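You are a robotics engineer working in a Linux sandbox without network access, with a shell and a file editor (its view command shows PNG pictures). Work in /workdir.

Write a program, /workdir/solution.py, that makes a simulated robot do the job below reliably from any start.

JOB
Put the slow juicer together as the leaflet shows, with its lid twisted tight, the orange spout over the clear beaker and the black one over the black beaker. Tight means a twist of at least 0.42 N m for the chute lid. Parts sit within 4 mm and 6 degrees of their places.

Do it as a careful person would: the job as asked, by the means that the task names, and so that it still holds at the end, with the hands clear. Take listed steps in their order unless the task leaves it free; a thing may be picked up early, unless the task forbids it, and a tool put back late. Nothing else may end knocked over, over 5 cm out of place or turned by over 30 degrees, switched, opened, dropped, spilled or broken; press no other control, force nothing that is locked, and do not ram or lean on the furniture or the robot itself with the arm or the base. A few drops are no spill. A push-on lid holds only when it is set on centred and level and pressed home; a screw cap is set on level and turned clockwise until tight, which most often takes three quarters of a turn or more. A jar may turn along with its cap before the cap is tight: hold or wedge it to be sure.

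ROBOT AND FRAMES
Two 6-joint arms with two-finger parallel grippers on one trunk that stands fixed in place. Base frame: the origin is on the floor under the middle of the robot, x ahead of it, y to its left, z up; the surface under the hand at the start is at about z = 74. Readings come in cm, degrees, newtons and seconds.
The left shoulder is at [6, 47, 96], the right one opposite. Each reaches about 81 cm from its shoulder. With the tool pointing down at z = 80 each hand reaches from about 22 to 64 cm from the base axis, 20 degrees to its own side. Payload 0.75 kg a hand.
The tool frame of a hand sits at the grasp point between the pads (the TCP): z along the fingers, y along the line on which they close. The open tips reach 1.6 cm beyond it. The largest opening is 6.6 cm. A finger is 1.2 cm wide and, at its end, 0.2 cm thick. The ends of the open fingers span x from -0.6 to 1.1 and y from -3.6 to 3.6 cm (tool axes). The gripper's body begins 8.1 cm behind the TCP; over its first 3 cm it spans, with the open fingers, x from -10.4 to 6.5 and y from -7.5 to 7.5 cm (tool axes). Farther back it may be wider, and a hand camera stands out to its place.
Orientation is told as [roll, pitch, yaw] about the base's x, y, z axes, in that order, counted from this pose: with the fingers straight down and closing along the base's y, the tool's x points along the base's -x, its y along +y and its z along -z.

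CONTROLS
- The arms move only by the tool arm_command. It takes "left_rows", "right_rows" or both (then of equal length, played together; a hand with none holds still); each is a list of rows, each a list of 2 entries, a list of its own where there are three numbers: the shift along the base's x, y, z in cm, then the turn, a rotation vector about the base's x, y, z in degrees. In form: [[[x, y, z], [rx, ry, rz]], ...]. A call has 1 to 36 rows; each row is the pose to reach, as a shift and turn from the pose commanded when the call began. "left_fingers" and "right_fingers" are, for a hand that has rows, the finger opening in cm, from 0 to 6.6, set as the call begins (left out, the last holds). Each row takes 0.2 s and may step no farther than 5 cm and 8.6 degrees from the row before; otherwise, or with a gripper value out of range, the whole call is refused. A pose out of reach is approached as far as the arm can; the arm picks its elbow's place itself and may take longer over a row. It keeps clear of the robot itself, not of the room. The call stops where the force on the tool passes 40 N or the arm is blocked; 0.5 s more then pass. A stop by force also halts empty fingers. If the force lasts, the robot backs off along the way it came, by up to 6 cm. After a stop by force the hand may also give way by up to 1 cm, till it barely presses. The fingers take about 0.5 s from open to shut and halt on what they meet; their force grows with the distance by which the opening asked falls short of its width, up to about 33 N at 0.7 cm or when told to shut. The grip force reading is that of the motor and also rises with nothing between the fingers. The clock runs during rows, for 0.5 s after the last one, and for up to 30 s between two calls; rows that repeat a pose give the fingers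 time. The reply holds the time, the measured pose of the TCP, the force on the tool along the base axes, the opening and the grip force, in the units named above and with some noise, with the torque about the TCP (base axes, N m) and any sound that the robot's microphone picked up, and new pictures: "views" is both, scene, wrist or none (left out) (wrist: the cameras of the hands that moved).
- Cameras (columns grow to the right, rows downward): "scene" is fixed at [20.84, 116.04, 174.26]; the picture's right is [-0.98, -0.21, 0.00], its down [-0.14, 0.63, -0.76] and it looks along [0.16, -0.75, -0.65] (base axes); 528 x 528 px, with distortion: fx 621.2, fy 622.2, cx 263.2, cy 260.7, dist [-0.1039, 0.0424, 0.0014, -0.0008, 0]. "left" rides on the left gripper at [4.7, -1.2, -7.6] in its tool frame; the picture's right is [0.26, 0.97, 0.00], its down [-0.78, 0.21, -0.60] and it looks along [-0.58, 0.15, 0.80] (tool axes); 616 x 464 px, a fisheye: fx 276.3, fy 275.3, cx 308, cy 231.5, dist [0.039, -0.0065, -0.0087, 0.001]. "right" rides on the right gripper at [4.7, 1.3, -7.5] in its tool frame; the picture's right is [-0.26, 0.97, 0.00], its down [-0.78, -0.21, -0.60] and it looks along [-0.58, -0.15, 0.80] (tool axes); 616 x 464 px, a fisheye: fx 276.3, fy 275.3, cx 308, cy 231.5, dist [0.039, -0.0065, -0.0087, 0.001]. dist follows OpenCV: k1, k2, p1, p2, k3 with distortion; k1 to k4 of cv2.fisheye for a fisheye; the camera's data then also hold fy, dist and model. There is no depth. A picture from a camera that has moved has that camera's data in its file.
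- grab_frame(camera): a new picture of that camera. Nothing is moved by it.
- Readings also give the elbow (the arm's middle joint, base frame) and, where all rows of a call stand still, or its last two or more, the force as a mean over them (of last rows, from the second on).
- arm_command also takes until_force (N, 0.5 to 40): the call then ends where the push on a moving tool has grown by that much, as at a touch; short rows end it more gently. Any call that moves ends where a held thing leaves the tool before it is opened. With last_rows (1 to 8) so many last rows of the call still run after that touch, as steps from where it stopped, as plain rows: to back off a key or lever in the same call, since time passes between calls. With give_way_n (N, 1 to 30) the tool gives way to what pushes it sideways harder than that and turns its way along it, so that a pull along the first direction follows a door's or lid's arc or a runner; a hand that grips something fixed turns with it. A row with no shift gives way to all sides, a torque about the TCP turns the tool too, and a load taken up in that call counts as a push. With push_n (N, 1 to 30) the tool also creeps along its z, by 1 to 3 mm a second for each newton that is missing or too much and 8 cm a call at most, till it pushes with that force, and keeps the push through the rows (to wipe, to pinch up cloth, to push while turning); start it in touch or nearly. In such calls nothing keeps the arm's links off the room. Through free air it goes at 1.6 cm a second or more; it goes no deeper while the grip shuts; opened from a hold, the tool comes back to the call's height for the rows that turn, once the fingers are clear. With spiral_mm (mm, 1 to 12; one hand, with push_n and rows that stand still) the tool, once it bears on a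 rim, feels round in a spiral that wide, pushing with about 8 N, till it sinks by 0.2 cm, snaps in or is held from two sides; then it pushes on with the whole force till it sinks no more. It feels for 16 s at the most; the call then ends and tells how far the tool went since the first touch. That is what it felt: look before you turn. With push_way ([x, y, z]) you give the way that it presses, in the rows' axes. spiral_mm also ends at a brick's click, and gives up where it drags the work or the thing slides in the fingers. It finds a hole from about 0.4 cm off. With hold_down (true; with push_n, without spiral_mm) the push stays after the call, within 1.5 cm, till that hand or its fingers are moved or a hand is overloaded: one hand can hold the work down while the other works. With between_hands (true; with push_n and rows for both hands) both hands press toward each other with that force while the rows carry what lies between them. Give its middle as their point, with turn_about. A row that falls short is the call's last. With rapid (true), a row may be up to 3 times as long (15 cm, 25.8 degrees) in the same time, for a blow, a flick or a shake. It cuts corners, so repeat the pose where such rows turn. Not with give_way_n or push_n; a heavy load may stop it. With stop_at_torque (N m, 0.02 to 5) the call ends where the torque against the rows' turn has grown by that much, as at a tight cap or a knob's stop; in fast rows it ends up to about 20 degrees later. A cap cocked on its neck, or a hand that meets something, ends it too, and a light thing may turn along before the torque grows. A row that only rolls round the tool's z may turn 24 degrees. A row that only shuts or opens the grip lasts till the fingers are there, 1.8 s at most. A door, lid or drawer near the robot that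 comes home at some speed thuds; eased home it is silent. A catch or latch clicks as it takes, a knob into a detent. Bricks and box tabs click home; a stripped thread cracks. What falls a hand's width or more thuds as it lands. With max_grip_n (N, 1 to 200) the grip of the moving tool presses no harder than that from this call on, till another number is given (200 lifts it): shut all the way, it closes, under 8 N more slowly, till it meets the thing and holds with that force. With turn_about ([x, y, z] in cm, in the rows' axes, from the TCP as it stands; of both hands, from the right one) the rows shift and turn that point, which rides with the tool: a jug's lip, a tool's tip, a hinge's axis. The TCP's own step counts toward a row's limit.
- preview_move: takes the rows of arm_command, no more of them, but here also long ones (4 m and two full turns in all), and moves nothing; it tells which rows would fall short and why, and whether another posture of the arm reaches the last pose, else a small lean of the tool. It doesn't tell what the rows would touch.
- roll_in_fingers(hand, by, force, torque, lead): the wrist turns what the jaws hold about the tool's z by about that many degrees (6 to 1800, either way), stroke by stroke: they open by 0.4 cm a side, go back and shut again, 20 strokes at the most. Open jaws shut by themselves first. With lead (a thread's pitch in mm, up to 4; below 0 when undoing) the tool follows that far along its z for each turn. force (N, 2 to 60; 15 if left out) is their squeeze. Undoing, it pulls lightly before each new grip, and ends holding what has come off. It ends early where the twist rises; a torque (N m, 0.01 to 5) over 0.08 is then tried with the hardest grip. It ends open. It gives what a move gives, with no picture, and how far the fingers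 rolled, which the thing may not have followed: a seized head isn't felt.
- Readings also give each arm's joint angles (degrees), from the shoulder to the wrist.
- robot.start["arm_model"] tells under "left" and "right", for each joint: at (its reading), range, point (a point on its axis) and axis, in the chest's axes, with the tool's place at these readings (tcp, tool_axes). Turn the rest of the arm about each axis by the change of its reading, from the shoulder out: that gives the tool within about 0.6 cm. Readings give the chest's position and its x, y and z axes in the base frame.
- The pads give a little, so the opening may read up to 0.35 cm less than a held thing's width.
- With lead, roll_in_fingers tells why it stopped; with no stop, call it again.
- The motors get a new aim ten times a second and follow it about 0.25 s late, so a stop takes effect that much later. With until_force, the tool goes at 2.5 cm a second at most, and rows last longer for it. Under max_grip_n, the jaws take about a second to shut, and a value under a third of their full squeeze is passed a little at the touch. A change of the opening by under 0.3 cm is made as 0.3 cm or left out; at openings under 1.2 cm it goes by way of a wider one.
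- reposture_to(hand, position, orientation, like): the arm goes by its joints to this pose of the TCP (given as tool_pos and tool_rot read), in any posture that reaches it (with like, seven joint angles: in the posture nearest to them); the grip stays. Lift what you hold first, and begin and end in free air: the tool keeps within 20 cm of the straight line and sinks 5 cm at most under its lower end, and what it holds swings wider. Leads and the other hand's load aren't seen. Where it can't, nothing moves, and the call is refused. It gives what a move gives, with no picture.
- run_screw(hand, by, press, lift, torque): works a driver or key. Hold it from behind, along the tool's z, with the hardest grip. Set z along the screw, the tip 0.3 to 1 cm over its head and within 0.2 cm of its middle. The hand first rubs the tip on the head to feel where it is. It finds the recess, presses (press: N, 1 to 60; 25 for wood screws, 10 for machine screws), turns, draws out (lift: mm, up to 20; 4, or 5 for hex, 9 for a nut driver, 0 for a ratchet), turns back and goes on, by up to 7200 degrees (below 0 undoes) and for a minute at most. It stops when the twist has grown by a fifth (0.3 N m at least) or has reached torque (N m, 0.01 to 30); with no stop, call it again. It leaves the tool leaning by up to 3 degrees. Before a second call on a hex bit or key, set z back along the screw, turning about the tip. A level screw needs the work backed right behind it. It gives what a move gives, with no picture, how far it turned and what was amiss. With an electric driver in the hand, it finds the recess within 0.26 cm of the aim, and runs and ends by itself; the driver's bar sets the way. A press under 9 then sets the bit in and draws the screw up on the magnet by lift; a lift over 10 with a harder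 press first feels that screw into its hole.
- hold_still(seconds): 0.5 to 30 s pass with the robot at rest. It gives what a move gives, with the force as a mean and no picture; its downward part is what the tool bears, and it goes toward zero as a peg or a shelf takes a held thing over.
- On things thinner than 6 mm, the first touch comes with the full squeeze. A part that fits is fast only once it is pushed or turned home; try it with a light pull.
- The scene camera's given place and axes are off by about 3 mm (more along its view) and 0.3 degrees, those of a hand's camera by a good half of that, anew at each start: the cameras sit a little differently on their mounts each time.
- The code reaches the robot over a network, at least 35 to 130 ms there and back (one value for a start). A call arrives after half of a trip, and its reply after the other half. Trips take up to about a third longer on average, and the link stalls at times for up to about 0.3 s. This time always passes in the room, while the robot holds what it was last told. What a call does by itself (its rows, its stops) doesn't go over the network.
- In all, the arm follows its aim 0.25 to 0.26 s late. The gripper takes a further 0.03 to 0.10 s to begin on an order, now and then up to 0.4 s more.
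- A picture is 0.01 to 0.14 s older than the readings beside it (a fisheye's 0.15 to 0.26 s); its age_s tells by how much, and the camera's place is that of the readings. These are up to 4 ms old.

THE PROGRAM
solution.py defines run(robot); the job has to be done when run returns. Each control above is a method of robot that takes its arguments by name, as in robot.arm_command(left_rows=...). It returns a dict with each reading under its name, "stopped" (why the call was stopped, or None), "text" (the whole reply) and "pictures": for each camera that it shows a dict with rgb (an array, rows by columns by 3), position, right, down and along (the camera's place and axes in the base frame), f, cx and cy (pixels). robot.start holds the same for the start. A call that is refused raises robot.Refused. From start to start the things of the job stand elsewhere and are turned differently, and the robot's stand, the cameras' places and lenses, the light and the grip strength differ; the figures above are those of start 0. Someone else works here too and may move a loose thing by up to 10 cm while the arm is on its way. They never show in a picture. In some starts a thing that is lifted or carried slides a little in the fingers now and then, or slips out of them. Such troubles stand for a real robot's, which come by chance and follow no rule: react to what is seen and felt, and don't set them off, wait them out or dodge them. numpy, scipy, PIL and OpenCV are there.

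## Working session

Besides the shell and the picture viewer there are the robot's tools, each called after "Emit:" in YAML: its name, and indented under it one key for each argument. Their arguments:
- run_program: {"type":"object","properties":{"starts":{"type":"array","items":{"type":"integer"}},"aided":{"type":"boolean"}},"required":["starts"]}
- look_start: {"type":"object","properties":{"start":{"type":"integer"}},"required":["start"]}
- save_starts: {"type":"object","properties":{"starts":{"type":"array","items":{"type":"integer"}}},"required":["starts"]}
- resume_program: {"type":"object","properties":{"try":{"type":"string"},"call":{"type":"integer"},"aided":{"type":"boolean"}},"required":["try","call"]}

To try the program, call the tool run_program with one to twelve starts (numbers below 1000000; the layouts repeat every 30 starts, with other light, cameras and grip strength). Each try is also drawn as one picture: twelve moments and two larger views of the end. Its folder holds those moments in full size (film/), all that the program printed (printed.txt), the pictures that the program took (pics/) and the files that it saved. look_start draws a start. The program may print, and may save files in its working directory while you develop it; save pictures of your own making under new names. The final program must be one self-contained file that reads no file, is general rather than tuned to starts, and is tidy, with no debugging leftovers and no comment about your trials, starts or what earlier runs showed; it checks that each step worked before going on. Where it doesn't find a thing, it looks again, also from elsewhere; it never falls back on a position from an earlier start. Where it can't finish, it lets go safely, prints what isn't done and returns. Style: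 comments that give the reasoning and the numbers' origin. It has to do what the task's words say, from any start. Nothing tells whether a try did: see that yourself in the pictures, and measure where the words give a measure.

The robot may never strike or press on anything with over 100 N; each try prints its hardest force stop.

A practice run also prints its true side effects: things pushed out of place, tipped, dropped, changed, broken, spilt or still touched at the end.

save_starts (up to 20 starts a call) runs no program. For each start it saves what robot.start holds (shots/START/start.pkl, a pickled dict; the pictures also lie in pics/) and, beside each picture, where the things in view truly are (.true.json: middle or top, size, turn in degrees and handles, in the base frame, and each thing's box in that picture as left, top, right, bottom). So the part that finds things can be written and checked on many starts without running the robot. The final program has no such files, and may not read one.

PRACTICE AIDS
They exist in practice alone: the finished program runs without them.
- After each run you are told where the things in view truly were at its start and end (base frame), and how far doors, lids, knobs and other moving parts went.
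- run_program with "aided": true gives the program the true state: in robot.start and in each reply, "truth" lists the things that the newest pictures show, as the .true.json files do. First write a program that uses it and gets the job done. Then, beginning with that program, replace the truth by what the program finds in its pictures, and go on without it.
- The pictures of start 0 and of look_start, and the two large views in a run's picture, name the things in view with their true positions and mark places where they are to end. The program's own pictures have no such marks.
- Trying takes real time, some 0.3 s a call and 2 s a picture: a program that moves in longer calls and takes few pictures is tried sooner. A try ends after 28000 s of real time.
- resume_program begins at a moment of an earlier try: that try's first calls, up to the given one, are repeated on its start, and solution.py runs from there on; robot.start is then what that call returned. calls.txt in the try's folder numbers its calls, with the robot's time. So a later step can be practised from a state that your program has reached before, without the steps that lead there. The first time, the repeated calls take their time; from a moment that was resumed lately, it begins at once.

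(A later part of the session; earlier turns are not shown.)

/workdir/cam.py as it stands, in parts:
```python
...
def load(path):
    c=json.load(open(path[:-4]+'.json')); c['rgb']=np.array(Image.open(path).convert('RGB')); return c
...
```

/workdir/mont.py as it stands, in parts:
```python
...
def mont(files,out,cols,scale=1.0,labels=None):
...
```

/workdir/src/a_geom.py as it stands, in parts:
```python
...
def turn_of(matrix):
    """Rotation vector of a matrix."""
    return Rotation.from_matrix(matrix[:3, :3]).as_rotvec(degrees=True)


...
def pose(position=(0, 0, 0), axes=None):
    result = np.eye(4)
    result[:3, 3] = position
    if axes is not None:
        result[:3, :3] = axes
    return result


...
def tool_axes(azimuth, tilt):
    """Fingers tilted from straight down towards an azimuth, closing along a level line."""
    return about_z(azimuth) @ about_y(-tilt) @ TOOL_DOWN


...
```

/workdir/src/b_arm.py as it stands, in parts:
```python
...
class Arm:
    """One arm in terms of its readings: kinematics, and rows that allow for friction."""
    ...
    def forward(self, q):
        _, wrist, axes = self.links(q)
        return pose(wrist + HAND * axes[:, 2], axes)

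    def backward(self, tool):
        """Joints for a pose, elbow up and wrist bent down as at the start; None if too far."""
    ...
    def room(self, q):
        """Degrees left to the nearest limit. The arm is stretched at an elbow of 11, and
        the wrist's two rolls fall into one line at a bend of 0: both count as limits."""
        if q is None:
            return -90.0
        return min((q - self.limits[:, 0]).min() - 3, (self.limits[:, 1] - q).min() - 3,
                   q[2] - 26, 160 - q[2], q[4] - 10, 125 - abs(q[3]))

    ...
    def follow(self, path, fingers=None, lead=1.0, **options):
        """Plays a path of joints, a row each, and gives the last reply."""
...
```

```bash
cd /workdir; ls; cat src/a_geom.py src/b_arm.py src/c_cam.py
```

```text
bundle.py
cam.py
dims.py
fing.py
fit0.py
fric.py
kin.py
mont.py
pics
runs
shots
solution.py
src
start0
truth.py
v
"""Puts the slow juicer together as its leaflet shows.

Units are cm, degrees and newtons; poses are 4 x 4 matrices in the base frame.
"""
import itertools

import cv2
import numpy as np
from scipy.ndimage import maximum_filter
from scipy.spatial.transform import Rotation


# ---------------------------------------------------------------- geometry

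UP = np.array([0.0, 0.0, 1.0])
TOOL_DOWN = np.diag([-1.0, 1.0, -1.0])  # the tool's axes at roll = pitch = yaw = 0


def turn(vector):
    """Matrix of a rotation vector."""
    return cv2.Rodrigues(np.radians(np.asarray(vector, float)))[0]


def turn_of(matrix):
    """Rotation vector of a matrix."""
    return Rotation.from_matrix(matrix[:3, :3]).as_rotvec(degrees=True)


def about_y(angle):
    c, s = np.cos(np.radians(angle)), np.sin(np.radians(angle))
    return np.array([[c, 0, s], [0, 1, 0], [-s, 0, c]])


def about_z(angle):
    c, s = np.cos(np.radians(angle)), np.sin(np.radians(angle))
    return np.array([[c, -s, 0], [s, c, 0], [0, 0, 1]])


def pose(position=(0, 0, 0), axes=None):
    result = np.eye(4)
    result[:3, 3] = position
    if axes is not None:
        result[:3, :3] = axes
    return result


def inverse(t):
    return pose(-t[:3, :3].T @ t[:3, 3], t[:3, :3].T)


def nudge(step):
    """Pose of a small step: three shifts, then a rotation vector."""
    return pose(step[:3], turn(step[3:]))


def step_of(t):
    return np.r_[t[:3, 3], turn_of(t)]


def shifted(t, shift):
    return pose(t[:3, 3] + shift, t[:3, :3])


def apply(t, points):
    return np.asarray(points, float) @ t[:3, :3].T + t[:3, 3]


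def unit(v):
    return v / (np.linalg.norm(v, axis=-1, keepdims=True) + 1e-12)


def heading(v):
    return np.degrees(np.arctan2(v[1], v[0]))


def toward(angle):
    return about_z(angle)[:, 0]


def wrap(angle):
    return (angle + 180) % 360 - 180


def lean(t):
    """Angle between a pose's z axis and the vertical."""
    return np.degrees(np.arccos(np.clip(t[2, 2], -1, 1)))


def tool_axes(azimuth, tilt):
    """Fingers tilted from straight down towards an azimuth, closing along a level line."""
    return about_z(azimuth) @ about_y(-tilt) @ TOOL_DOWN


class Trouble(Exception):
    """A step did not work; the message says which."""


# ---------------------------------------------------------------- the arms

# Links as robot.start["arm_model"] gives them with all joints at zero.
UPPER_ARM = np.array([5.95, 0.0, 30.0])
FOREARM = 30.0
HAND = 20.0
JOINTS = [0, 1, 3, 4, 5, 6]  # the third of the seven readings is a fixed joint
# A joint stands still until its command leads it by this much (half the play that shows
# in the readings when it reverses).
STICKING = np.array([0.22, 0.65, 0.40, 0.18, 0.10, 0.20])
OPEN = 6.6


class Arm:
    """One arm in terms of its readings: kinematics, and rows that allow for friction."""

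    def __init__(self, robot, side):
        self.robot, self.side = robot, side
        self.sign = -1 if side == "left" else 1  # the arms' roll joints are mirrored
        model = robot.start["arm_model"][side]
        self.shoulder = np.add(model["point"][1], robot.start["chest position"])
        self.limits = np.array(model["range"])[JOINTS]
        self.lag = np.zeros(6)
        self.read(robot.start)
        picture = robot.start["pictures"][side]
        self.mount = inverse(self.forward(self.q)) @ camera_pose(picture)

    def read(self, reply):
        """Takes the joints from the tool's pose, which is read more finely than they are."""
        axes = Rotation.from_euler("xyz", reply[self.side + "_tool_rot"], degrees=True)
        tool = pose(reply[self.side + "_tool_pos"], axes.as_matrix() @ TOOL_DOWN)
        coarse = np.array(reply[self.side + "_joint angles"])[JOINTS]
        fine = self.backward(tool)
        self.q = fine if fine is not None and np.abs(fine - coarse).max() < 2 else coarse
        self.width = reply[self.side + "_width"]
        self.force = np.array(reply[self.side + "_wrist_force"])
        self.torque = np.array(reply[self.side + "_torque"])

    def links(self, q):
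        """Elbow, wrist and the tool's axes."""
        swing = about_z(self.sign * q[0])
        elbow = self.shoulder + swing @ about_y(q[1]) @ UPPER_ARM
        fore = swing @ about_y(q[1] + q[2])
        axes = fore @ about_z(self.sign * q[3]) @ about_y(q[4]) @ about_z(self.sign * q[5])
        return elbow, elbow + FOREARM * fore[:, 2], axes

    def forward(self, q):
        _, wrist, axes = self.links(q)
        return pose(wrist + HAND * axes[:, 2], axes)

    def backward(self, tool):
        """Joints for a pose, elbow up and wrist bent down as at the start; None if too far."""
        wrist = tool[:3, 3] - HAND * tool[:3, 2] - self.shoulder
        upper, reach = np.linalg.norm(UPPER_ARM), np.linalg.norm(wrist)
        if not 5 < reach < upper + FOREARM:
            return None
        crank = np.degrees(np.arctan2(UPPER_ARM[0], UPPER_ARM[2]))
        bend = np.degrees(np.arccos((reach**2 - upper**2 - FOREARM**2) / (2 * upper * FOREARM)))
        rise = np.degrees(np.arccos((reach**2 + upper**2 - FOREARM**2) / (2 * upper * reach)))
        pitch = np.degrees(np.arctan2(np.hypot(wrist[0], wrist[1]), wrist[2])) - rise - crank
        m = (about_z(heading(wrist)) @ about_y(pitch + bend + crank)).T @ tool[:3, :3]
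        return np.array([self.sign * heading(wrist), pitch, bend + crank,
                         self.sign * heading(m[:2, 2]), lean(m),
                         self.sign * heading([-m[2, 0], m[2, 1]])])

    def room(self, q):
        """Degrees left to the nearest limit. The arm is stretched at an elbow of 11, and
        the wrist's two rolls fall into one line at a bend of 0: both count as limits."""
        if q is None:
            return -90.0
        return min((q - self.limits[:, 0]).min() - 3, (self.limits[:, 1] - q).min() - 3,
                   q[2] - 26, 160 - q[2], q[4] - 10, 125 - abs(q[3]))

    @staticmethod
    def levers(q):
        """Level lever arms (m) with which the arm's weight loads its three pitch joints."""
        a = np.radians(q)
        upper = 0.0595 * np.cos(a[1]) + 0.3 * np.sin(a[1])
        fore = 0.3 * np.sin(a[1] + a[2])
        hand = 0.2 * (np.sin(a[1] + a[2]) * np.cos(a[4])
                      + np.cos(a[1] + a[2]) * np.sin(a[4]) * np.cos(a[3]))
        return np.array([0, upper + 0.6 * fore + 0.25 * hand, fore + 0.4 * hand, 0, hand, 0])

    def command(self, q, lag):
        """The command that holds the joints at q: they sag by some degrees per m of lever."""
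        return q + lag - self.levers(q) * [0, 3.3, 1.5, 0, 1.5, 0]

    def rows(self, path, lead):
        """Rows along a path of joints; each joint's command leads it across its play."""
        begin = self.forward(self.command(self.q, self.lag))
        lag, before, rows = self.lag, self.q, []
        for q in path:
            aim = np.sign(q - before) * STICKING
            lag = lag + (aim - lag) * lead * np.minimum(np.abs(q - before) / 0.08, 1)
            end = self.forward(self.command(q, lag))
            rows.append([(end[:3, 3] - begin[:3, 3]).tolist(),
                         turn_of(end[:3, :3] @ begin[:3, :3].T).tolist()])
            before = q
        return rows, lag

    def follow(self, path, fingers=None, lead=1.0, **options):
        """Plays a path of joints, a row each, and gives the last reply."""
        for first in range(0, len(path), 36):
            part = path[first:first + 36]
            rows, lag = self.rows(part, lead)
            call = {self.side + "_rows": rows}
            if fingers is not None:
                call[self.side + "_fingers"] = float(fingers)
            reply = self.robot.arm_command(**call, **options)
            self.read(reply)
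            # A joint that stayed behind has taken up that much more of its play.
            self.lag = np.clip(lag + part[-1] - self.q, -STICKING, STICKING)
            moved = np.abs(part[-1] - self.q) < 0.5 * np.abs(part[-1] - part[0])
            self.lag[moved] = lag[moved]
            if reply["stopped"]:
                self.lag = np.zeros(6)
                break
        return reply


def camera_pose(picture):
    u, _, vt = np.linalg.svd(np.array([picture["right"], picture["down"], picture["along"]]).T)
    return pose(picture["position"], u @ vt)
```

```bash
cd /workdir; cat src/e2.py; cat runs/008_start0/calls.txt | head -120; cat mont.py cam.py truth.py
```

```text
import pickle
LOG=[]
def jmove(a,T,hold=0,**kw):
    q=a.backward(T); assert a.room(q)>-5,(q,)
    n=int(max(np.abs(q-a.q).max()/4.5,np.linalg.norm(a.forward(a.q)[:3,3]-T[:3,3])/2.8,np.linalg.norm(turn_of(T[:3,:3]@a.forward(a.q)[:3,:3].T))/5))+1
    return a.follow([a.q+(q-a.q)*k/n for k in range(1,n+1)]+[q]*hold,**kw)
def snap(a,tag):
    r=a.robot.grab_frame(camera=a.side); LOG.append(dict(tag=tag,side=a.side,q=a.q.copy(),width=a.width,rep=r))
def run(robot):
    np.set_printoptions(precision=2,suppress=True,floatmode='fixed')
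    L,R=Arm(robot,'left'),Arm(robot,'right')
    try: body(robot,L,R)
    finally: pickle.dump((robot.start,LOG),open('log.pkl','wb'))
def body(robot,L,R):
    for a in (L,R):
        s=-a.sign
        for p,az,tilt in (([33,s*18+5,106],-s*25,5),([36,s*38+5,106],0,0),([50,s*30+5,106],-s*5,12)):
            jmove(a,pose(p,tool_axes(az,tilt)),hold=1); snap(a,'survey')
        jmove(a,pose([34,s*45,104],tool_axes(0,0)))
    T={t['name']:np.array(t['centre']) for t in robot.start['truth']}
    def look(a,target,az,tilt,dist,below,tag):
        Q=tool_axes(az,tilt); e=np.radians(tilt+36-below); d=toward(az)*np.sin(e)-UP*np.cos(e)
        P=pose(target-d*dist-Q@a.mount[:3,3],Q)
        jmove(a,pose(P[:3,3]*[1,1,0]+[0,0,94],Q)); jmove(a,P,hold=1); snap(a,tag); jmove(a,pose(P[:3,3]*[1,1,0]+[0,0,94],Q))
    look(L,T['juicing chamber'],-80,45,18,15,'juicing chamber')
    look(L,T['chute lid'],-70,50,15,12,'chute lid')
    rng=np.random.default_rng(0)
    P=pose([46,2,98],tool_axes(-45,40)); jmove(L,P)
    for k in range(6):
        P2=shifted(P,rng.uniform(-1,1,3)*(2 if k<3 else .3)); out=[]
        jmove(L,P2)
        for i in range(5):
            out.append(L.forward(L.q)[:3,3]-P2[:3,3]); L.follow([L.backward(P2)],lead=.6)
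        print('settle',*out)
        if k%3==2:
            for i in range(1,7):
                P3=shifted(P2,-UP*.6*i); L.follow([L.backward(P3)],lead=.8); print('  down',L.forward(L.q)[:3,3]-P3[:3,3],turn_of(L.forward(L.q)[:3,:3]@P3[:3,:3].T),L.force)
    jmove(L,pose([34,45,104],tool_axes(0,0)))
    look(R,T['feed funnel'],100,55,14,10,'feed funnel')
    look(R,T['food pusher'],85,55,14,8,'food pusher')
    look(R,T['auger'],110,55,13,8,'auger')
    look(R,T['auger'],-20,50,13,10,'auger')
    look(R,T['wiper cage'],60,40,16,20,'wiper cage')
1 2.6 s arm_command
2 2.6 s grab_frame
3 5.0 s arm_command
4 5.0 s grab_frame
5 7.0 s arm_command
6 7.0 s grab_frame
7 9.2 s arm_command
8 11.2 s arm_command
9 11.2 s grab_frame
10 13.6 s arm_command
11 13.6 s grab_frame
12 16.1 s arm_command
13 16.1 s grab_frame
14 18.9 s arm_command
15 24.3 s arm_command
16 25.8 s arm_command
17 25.9 s grab_frame
18 27.2 s arm_command
19 29.5 s arm_command
20 31.4 s arm_command
21 31.5 s grab_frame
22 33.0 s arm_command
23 39.7 s arm_command
24 40.6 s arm_command
25 41.3 s arm_command
26 42.1 s arm_command
27 42.8 s arm_command
28 43.6 s arm_command
29 44.3 s arm_command
30 45.3 s arm_command
31 46.0 s arm_command
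32 46.8 s arm_command
33 47.6 s arm_command
34 48.3 s arm_command
35 49.1 s arm_command
36 50.0 s arm_command
37 50.8 s arm_command
38 51.5 s arm_command
39 52.5 s arm_command
40 53.2 s arm_command
41 54.0 s arm_command
42 54.8 s arm_command
43 55.6 s arm_command
44 56.3 s arm_command
45 57.1 s arm_command
46 57.9 s arm_command
47 58.6 s arm_command
48 59.6 s arm_command
49 60.3 s arm_command
50 61.1 s arm_command
51 61.8 s arm_command
52 62.6 s arm_command
53 63.4 s arm_command
54 64.1 s arm_command
55 64.9 s arm_command
56 65.6 s arm_command
57 66.4 s arm_command
58 67.3 s arm_command
59 68.0 s arm_command
60 68.8 s arm_command
61 69.5 s arm_command
62 70.3 s arm_command
63 71.0 s arm_command
64 71.8 s arm_command
65 72.5 s arm_command
66 73.3 s arm_command
67 74.1 s arm_command
68 74.8 s arm_command
69 75.7 s arm_command
70 76.4 s arm_command
71 77.2 s arm_command
72 81.2 s arm_command
73 86.5 s arm_command
74 88.7 s arm_command
75 88.7 s grab_frame
76 90.7 s arm_command
77 93.8 s arm_command
78 95.8 s arm_command
79 95.8 s grab_frame
80 97.6 s arm_command
81 101.8 s arm_command
82 103.7 s arm_command
83 103.8 s grab_frame
84 105.5 s arm_command
85 113.3 s arm_command
86 117.9 s arm_command
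87 119.6 s arm_command
88 119.7 s grab_frame
89 121.2 s arm_command
90 129.0 s arm_command
91 131.6 s arm_command
92 133.5 s arm_command
93 133.6 s grab_frame
94 135.5 s arm_command
import sys
from PIL import Image, ImageDraw
def mont(files,out,cols,scale=1.0,labels=None):
    ims=[Image.open(f).convert('RGB') if isinstance(f,str) else f for f in files]
    ims=[i.resize((int(i.width*scale),int(i.height*scale)),Image.LANCZOS) for i in ims]
    w=max(i.width for i in ims);h=max(i.height for i in ims)
    rows=(len(ims)+cols-1)//cols
    M=Image.new('RGB',(w*cols,h*rows))
    d=ImageDraw.Draw(M)
    for k,i in enumerate(ims):
        M.paste(i,((k%cols)*w,(k//cols)*h))
        l=labels[k] if labels else (files[k][-30:] if isinstance(files[k],str) else '')
        d.text(((k%cols)*w+3,(k//cols)*h+3),l,fill=(255,0,255))
    M.save(out)
if __name__=='__main__':
    mont(sys.argv[4:],sys.argv[1],int(sys.argv[2]),float(sys.argv[3]))
import numpy as np, cv2, json
from PIL import Image
def load(path):
    c=json.load(open(path[:-4]+'.json')); c['rgb']=np.array(Image.open(path).convert('RGB')); return c
def axes(c): return np.array([c['right'],c['down'],c['along']],float)
def proj_cam(c,X):
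    if c['model']=='fisheye':
        r=np.hypot(X[...,0],X[...,1])+1e-12; th=np.arctan2(r,X[...,2]); k=c['dist']; t2=th*th
        td=th*(1+t2*(k[0]+t2*(k[1]+t2*(k[2]+t2*k[3]))))
        return np.stack([c['f']*td*X[...,0]/r+c['cx'],c['fy']*td*X[...,1]/r+c['cy']],-1)
    x=X[...,0]/X[...,2];y=X[...,1]/X[...,2];k=c['dist'];r2=x*x+y*y
    g=1+r2*(k[0]+r2*(k[1]+r2*k[4]))
    return np.stack([c['f']*(x*g+2*k[2]*x*y+k[3]*(r2+2*x*x))+c['cx'],c['fy']*(y*g+k[2]*(r2+2*y*y)+2*k[3]*x*y)+c['cy']],-1)
def proj(c,P): return proj_cam(c,(np.asarray(P,float)-np.array(c['position']))@axes(c).T)
def warp(c,P):
    uv=proj(c,P).astype(np.float32); return cv2.remap(c['rgb'],uv[...,0],uv[...,1],cv2.INTER_CUBIC)
def lookat(c,target,half,n=400,up=(0,0,1)):
    """virtual pinhole view centred on target, half = half width in cm at target"""
    o=np.array(c['position']);z=np.array(target,float)-o;z/=np.linalg.norm(z)
    x=np.cross(z,up);x/=np.linalg.norm(x);y=np.cross(z,x)
    g=np.linspace(-half,half,n);U,V=np.meshgrid(g,g)
    return warp(c,np.array(target)+U[...,None]*x+V[...,None]*y)
import json,glob,pickle
import numpy as np
def truth(i):
    T={}
    for c in ['scene','left','right']:
        for t in json.load(open(f'shots/{i}/pics/000_{c}.true.json'))['things']:
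            T[t['name']]=t
    return T
```

```bash
cd /workdir; ls runs/008_start0 runs/008_start0/pics; cat runs/008_start0/printed.txt | head -60; python -c "
import glob,sys
from mont import mont
f=sorted(glob.glob('runs/008_start0/pics/*.png')); print(f)
f=[x for x in f if not x.endswith('scene.png') and '000_' not in x]
mont(f[:6],'v/a.png',3,0.8); mont(f[6:],'v/b.png',3,0.8)"; cat fit0.py
```

```text
runs/008_start0:
calls.txt
film
film.png
log.pkl
pics
printed.txt
solution.py

runs/008_start0/pics:
000_left.json
000_left.png
000_right.json
000_right.png
000_scene.json
000_scene.png
002_left.json
002_left.png
004_left.json
004_left.png
007_left.json
007_left.png
011_right.json
011_right.png
013_right.json
013_right.png
015_right.json
015_right.png
021_left.json
021_left.png
026_left.json
026_left.png
089_right.json
089_right.png
094_right.json
094_right.png
099_right.json
099_right.png
106_right.json
106_right.png
112_right.json
112_right.png
settle [-0.02  0.04  0.05] [ 0.12 -0.07  0.09] [ 0.11 -0.04  0.09] [ 0.08 -0.09  0.08] [ 0.00 -0.06 -0.04]
settle [ 0.26  0.06 -0.05] [-0.01  0.10 -0.04] [-0.22  0.09 -0.06] [-0.03  0.06  0.11] [-0.02  0.04  0.12]
settle [-0.13  0.12 -0.15] [ 0.07 -0.10  0.04] [ 0.02 -0.03 -0.01] [-0.03  0.04 -0.06] [ 0.14 -0.08  0.13]
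  down [-0.03 -0.02  0.15] [-0.20 -0.09  0.24] [ 1.60 -1.40  3.40]
  down [-0.09 -0.13 -0.04] [-0.05  0.05 -0.16] [-0.70  0.80  1.50]
  down [-0.09 -0.10  0.03] [ 0.00 -0.00 -0.40] [ 0.50 -2.00  3.00]
  down [-0.04  0.03 -0.04] [-0.07 -0.07 -0.30] [ 1.10 -0.40  3.20]
  down [ 0.13  0.13 -0.08] [ 0.30 -0.02  0.29] [ 2.10 -0.10  3.30]
  down [ 0.06  0.05 -0.13] [ 0.36 -0.08  0.36] [ 2.00 -0.40  3.60]
settle [-0.20 -0.10 -0.31] [-0.19 -0.27 -0.01] [ 0.04 -0.08  0.25] [0.11 0.00 0.20] [ 0.10  0.18 -0.01]
settle [-0.23  0.03 -0.16] [-0.10 -0.13  0.07] [ 0.07 -0.15  0.10] [ 0.10 -0.06  0.03] [ 0.03 -0.01 -0.07]
settle [-0.02  0.10 -0.10] [0.04 0.04 0.12] [-0.19  0.00 -0.03] [-0.27  0.05  0.06] [ 0.04 -0.07  0.28]
  down [0.07 0.03 0.14] [-0.04  0.18  0.37] [ 1.20 -1.20  2.90]
  down [-0.03 -0.05  0.04] [-0.23  0.09  0.01] [ 0.80 -1.50  3.50]
  down [-0.06 -0.03 -0.04] [-0.16  0.16  0.01] [ 0.70 -1.90  3.60]
  down [ 0.04  0.13 -0.17] [ 0.32 -0.33 -0.01] [ 0.10 -0.50  4.20]
  down [ 0.00  0.08 -0.06] [0.27 0.16 0.16] [0.90 0.00 1.60]
  down [-0.02 -0.03 -0.03] [ 0.02  0.12 -0.06] [ 2.20 -0.90  2.50]
['runs/008_start0/pics/000_left.png', 'runs/008_start0/pics/000_right.png', 'runs/008_start0/pics/000_scene.png', 'runs/008_start0/pics/002_left.png', 'runs/008_start0/pics/004_left.png', 'runs/008_start0/pics/007_left.png', 'runs/008_start0/pics/011_right.png', 'runs/008_start0/pics/013_right.png', 'runs/008_start0/pics/015_right.png', 'runs/008_start0/pics/021_left.png', 'runs/008_start0/pics/026_left.png', 'runs/008_start0/pics/089_right.png', 'runs/008_start0/pics/094_right.png', 'runs/008_start0/pics/099_right.png', 'runs/008_start0/pics/106_right.png', 'runs/008_start0/pics/112_right.png']
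# development: joint fit of dims and camera corrections
import numpy as np, cv2
from cam import *
from kin import Rv, rv
from scipy.optimize import least_squares
def prep(c):
    if 'F' not in c:
        c['F']=cv2.GaussianBlur(np.sqrt(c['rgb'].astype(np.float32)+8),(0,0),0.6)
    return c
def hidden(o,P,segs,eps=0.06):
    """o camera, P points (object frame), segs (r1,z1,r2,z2)"""
    D=o-P; L=np.linalg.norm(D,axis=1); D=D/L[:,None]; h=np.zeros(len(P),bool)
    for r1,z1,r2,z2 in segs:
        if abs(z2-z1)<1e-6:
            t=(z1-P[:,2])/np.where(abs(D[:,2])<1e-9,1e-9,D[:,2]); r=np.hypot(P[:,0]+t*D[:,0],P[:,1]+t*D[:,1])
            h|=(t>eps)&(t<L)&(r>min(r1,r2))&(r<max(r1,r2)); continue
        k=(r2-r1)/(z2-z1); r0=r1+k*(P[:,2]-z1); rd=k*D[:,2]
        a=D[:,0]**2+D[:,1]**2-rd**2; b=P[:,0]*D[:,0]+P[:,1]*D[:,1]-r0*rd; cc=P[:,0]**2+P[:,1]**2-r0**2
        disc=b*b-a*cc; s=np.sqrt(np.maximum(disc,0)); a=np.where(abs(a)<1e-9,1e-9,a)
        for t in ((-b-s)/a,(-b+s)/a):
            z=P[:,2]+t*D[:,2]; h|=(disc>1e-4)&(t>eps)&(t<L)&(z>min(z1,z2))&(z<max(z1,z2))
    return h
def samples(M,o):
    """M: rings [(r,z[,a0,a1,cx,cy])], limbs [(r1,z1,r2,z2)], lines"""
    P=[];T=[];I=[];k=0
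    for g in M.get('rings',[]):
        r,z,a0,a1,cx,cy=tuple(g)+(0,360,0,0)[len(g)-2:]
        a=np.radians(np.linspace(a0,a1,max(6,int((a1-a0)/5)),endpoint=False))
        P.append(np.c_[cx+r*np.cos(a),cy+r*np.sin(a),0*a+z]);T.append(np.c_[-np.sin(a),np.cos(a),0*a]);I.append(np.full(len(a),k));k+=1
    for r1,z1,r2,z2 in M.get('limbs',[]):
        kk=(r2-r1)/(z2-z1); d=np.hypot(o[0],o[1]); x=(r1+kk*(o[2]-z1))/d
        ok=abs(x)<0.99
        for s in (-1,1):
            a=np.arctan2(o[1],o[0])+s*np.arccos(np.clip(x,-1,1)); u=np.linspace(0.1,0.9,12)
            r=r1+(r2-r1)*u; P.append(np.c_[r*np.cos(a),r*np.sin(a),z1+(z2-z1)*u]); t=np.array([kk*np.cos(a),kk*np.sin(a),1]); T.append(np.tile(t/np.linalg.norm(t),(12,1))); I.append(np.full(12,k if ok else -1))
        k+=1
    for p,q in M.get('lines',[]):
        p=np.array(p,float);q=np.array(q,float);u=np.linspace(0.08,0.92,14)[:,None]
        P.append(p+(q-p)*u);T.append(np.tile((q-p)/np.linalg.norm(q-p),(14,1)));I.append(np.full(14,k));k+=1
    return np.vstack(P),np.vstack(T),np.concatenate(I)
def campose(c,d):
    """d: rotation (deg) about the camera, shift"""
    return axes(c)@Rv(d[:3]).T, np.array(c['position'])+d[3:]
def geom(c,d,M,pose):
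    A,o=campose(c,d); Ro,po=pose; ol=Ro.T@(o-po)
    P,T,I=samples(M,ol)
    f=lambda X:proj_cam(c,(X@Ro.T+po-o)@A.T)
    uv=f(P); t=f(P+0.01*T)-uv; t/=np.linalg.norm(t,axis=1)[:,None]+1e-12
    return uv,t,P,I,ol
def search(c,uv,t,w):
    F=prep(c)['F']; n=np.c_[-t[:,1],t[:,0]]; s=np.arange(-w-1,w+1.01,0.5)
    acc=0
    for a in (-1.5,0,1.5):
        X=(uv[:,None]+a*t[:,None]+s[None,:,None]*n[:,None]).astype(np.float32)
        acc=acc+cv2.remap(F,X[...,0],X[...,1],cv2.INTER_LINEAR,borderMode=cv2.BORDER_REPLICATE)/3
    g=np.linalg.norm(acc[:,2:]-acc[:,:-2],axis=2); s=s[1:-1]
    pk=(g[:,1:-1]>=g[:,2:])&(g[:,1:-1]>g[:,:-2]); sc=np.where(pk,np.minimum(g[:,1:-1],1.5)*np.exp(-0.5*(s[1:-1]/(0.6*w))**2),0)
    j=sc.argmax(1)+1;i=np.arange(len(j)); a,b,cc=g[i,j-1],g[i,j],g[i,j+1]
    off=s[j]+0.25*(a-cc)/np.minimum(a-2*b+cc,-1e-6)
    return uv+n*off[:,None],n,np.where(sc.max(1)>0,b,0)
def vis(c,uv,P,I,ol,M):
    ok=(I>=0)&~hidden(ol,P,M.get('solid',[]))&(uv[:,0]>3)&(uv[:,1]>3)&(uv[:,0]<c['rgb'].shape[1]-4)&(uv[:,1]<c['rgb'].shape[0]-4)
    if 'mask' in c:
        u=np.clip(np.round(uv).astype(int),0,[c['rgb'].shape[1]-1,c['rgb'].shape[0]-1]); ok&=c['mask'][u[:,1],u[:,0]]
    return ok
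def draw(c,d,items,S=3,pad=12):
    im=cv2.resize(c['rgb'],None,fx=S,fy=S,interpolation=cv2.INTER_CUBIC); im=(255*(im/255.)**0.75).astype(np.uint8); U=[]
    for M,pose in items:
        uv,t,P,I,ol=geom(c,d,M,pose); ok=vis(c,uv,P,I,ol,M); U.append(uv[ok])
        for u in uv[ok]: cv2.circle(im,(int((u[0]+.5)*S*16-8),int((u[1]+.5)*S*16-8)),16,(0,255,255),-1,cv2.LINE_AA,4)
    U=np.vstack(U); lo=np.maximum(U.min(0)-pad,0).astype(int)*S; hi=(U.max(0)+pad).astype(int)*S
    return Image.fromarray(im[lo[1]:hi[1],lo[0]:hi[0]][::-1,::-1])
```

View /workdir/v/a.png

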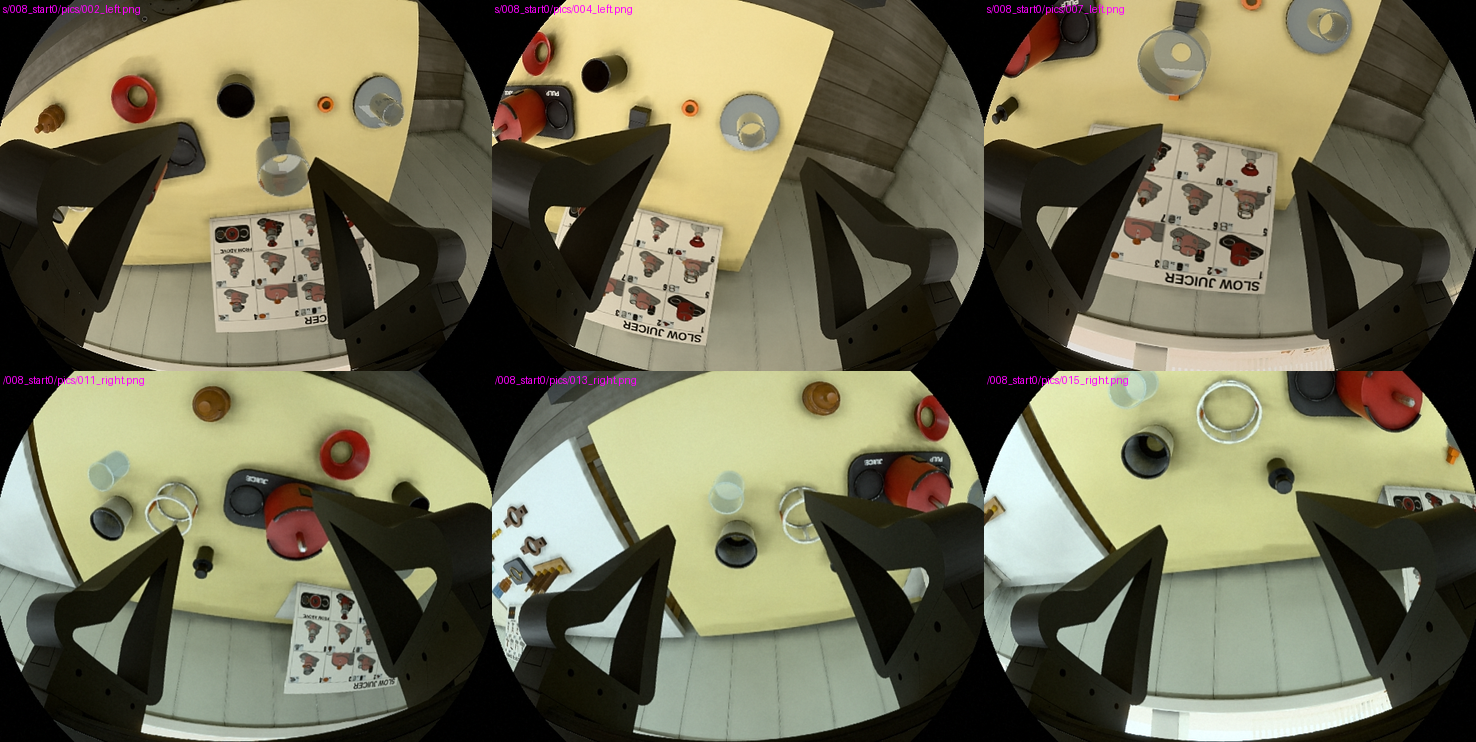

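View /workdir/v/b.png

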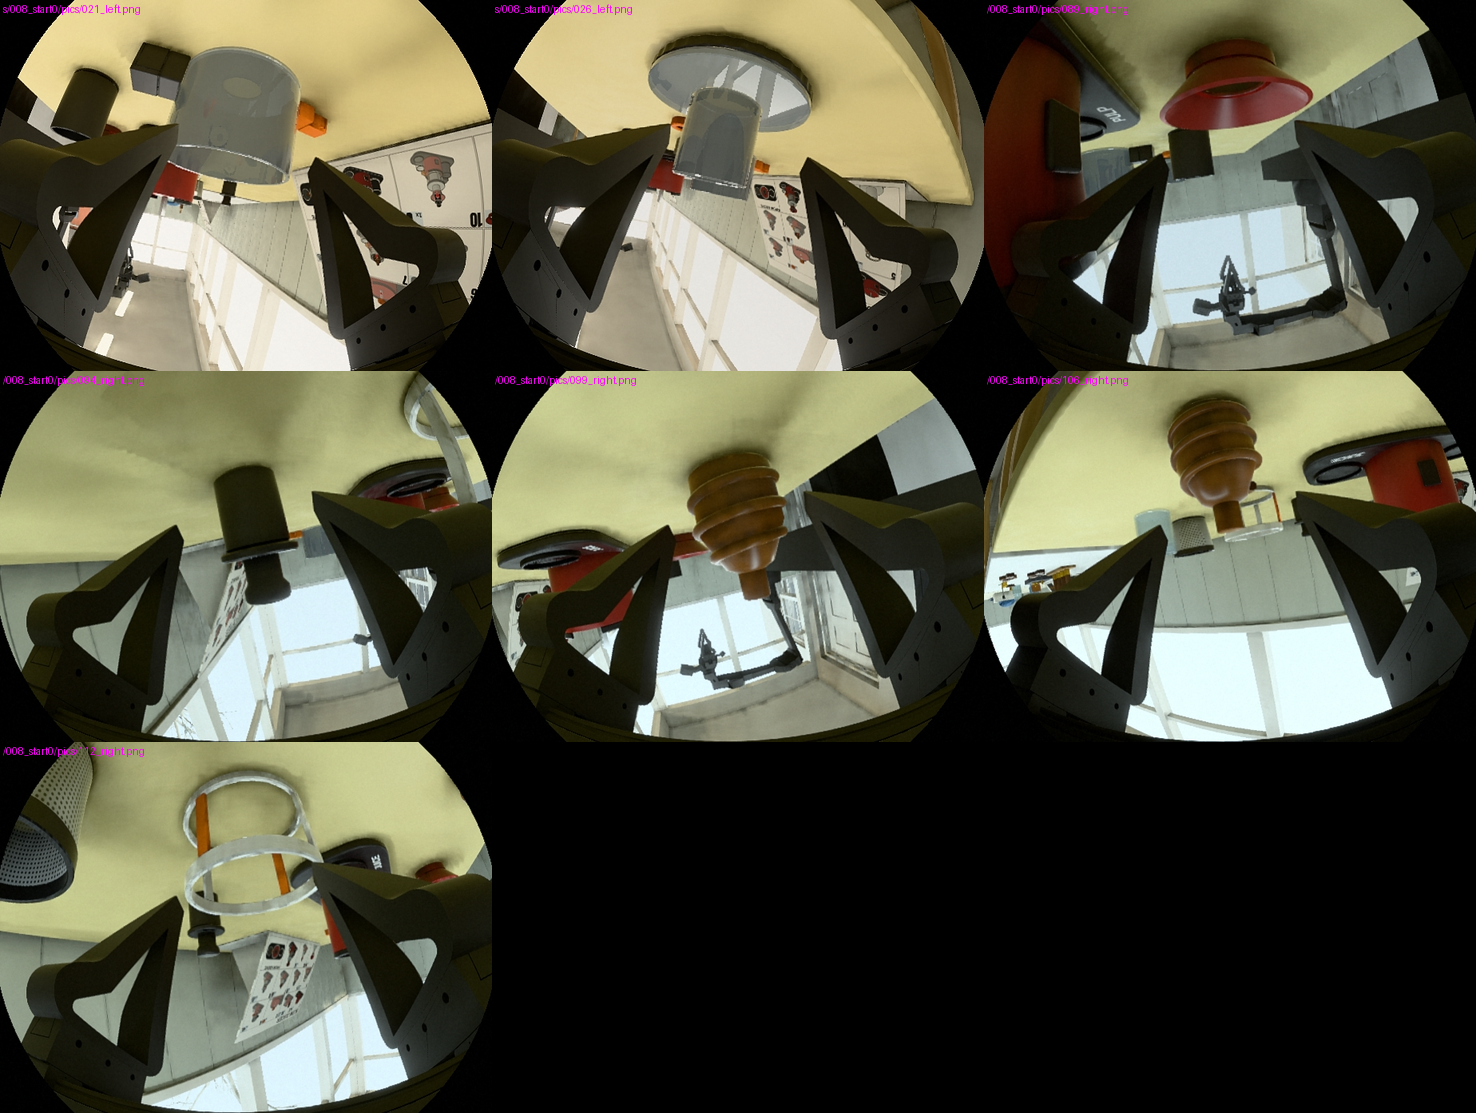

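```bash
cd /workdir; cat > src/e3.py <<'EOF'
import pickle
LOG=[]
def jmove(a,T,hold=0,**kw):
    q=a.backward(T); assert a.room(q)>-5,(q,)
    n=int(max(np.abs(q-a.q).max()/5.5,np.linalg.norm(a.forward(a.q)[:3,3]-T[:3,3])/3.5,np.linalg.norm(turn_of(T[:3,:3]@a.forward(a.q)[:3,:3].T))/6))+1
    return a.follow([a.q+(q-a.q)*k/n for k in range(1,n+1)]+[q]*hold,**kw)
def snap(a,tag):
    r=a.robot.grab_frame(camera=a.side); LOG.append(dict(tag=tag,side=a.side,q=a.q.copy(),width=a.width,rep=r))
def run(robot):
    L,R=Arm(robot,'left'),Arm(robot,'right')
    try:
        for a in (L,R):
            s=-a.sign
            for p,az,tilt in (([35,s*12+5,108],-s*35,3),([50,s*22+5,108],-s*15,12),([50,s*40+5,108],0,8),([36,s*36+5,108],0,0)):
                jmove(a,pose(p,tool_axes(az,tilt)),hold=1); snap(a,'survey')
    finally: pickle.dump((robot.start,LOG),open('log.pkl','wb'))
EOF
cat src/a_geom.py src/b_arm.py src/c_cam.py src/e3.py > solution.py; python - <<'EOF'
import pickle,numpy as np
s=pickle.load(open('/workdir/shots/0/start.pkl','rb'))
print(s['arm_model']['left']['range'],s['arm_model']['right']['range'])
EOF
```

```text
[[-175.0, 175.0], [-104.0, 70.0], [0.0, 0.0], [2.0, 178.0], [-175.0, 175.0], [-105.0, 126.0], [-175.0, 175.0]] [[-175.0, 175.0], [-104.0, 70.0], [0.0, 0.0], [2.0, 178.0], [-175.0, 175.0], [-105.0, 126.0], [-175.0, 175.0]]
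```

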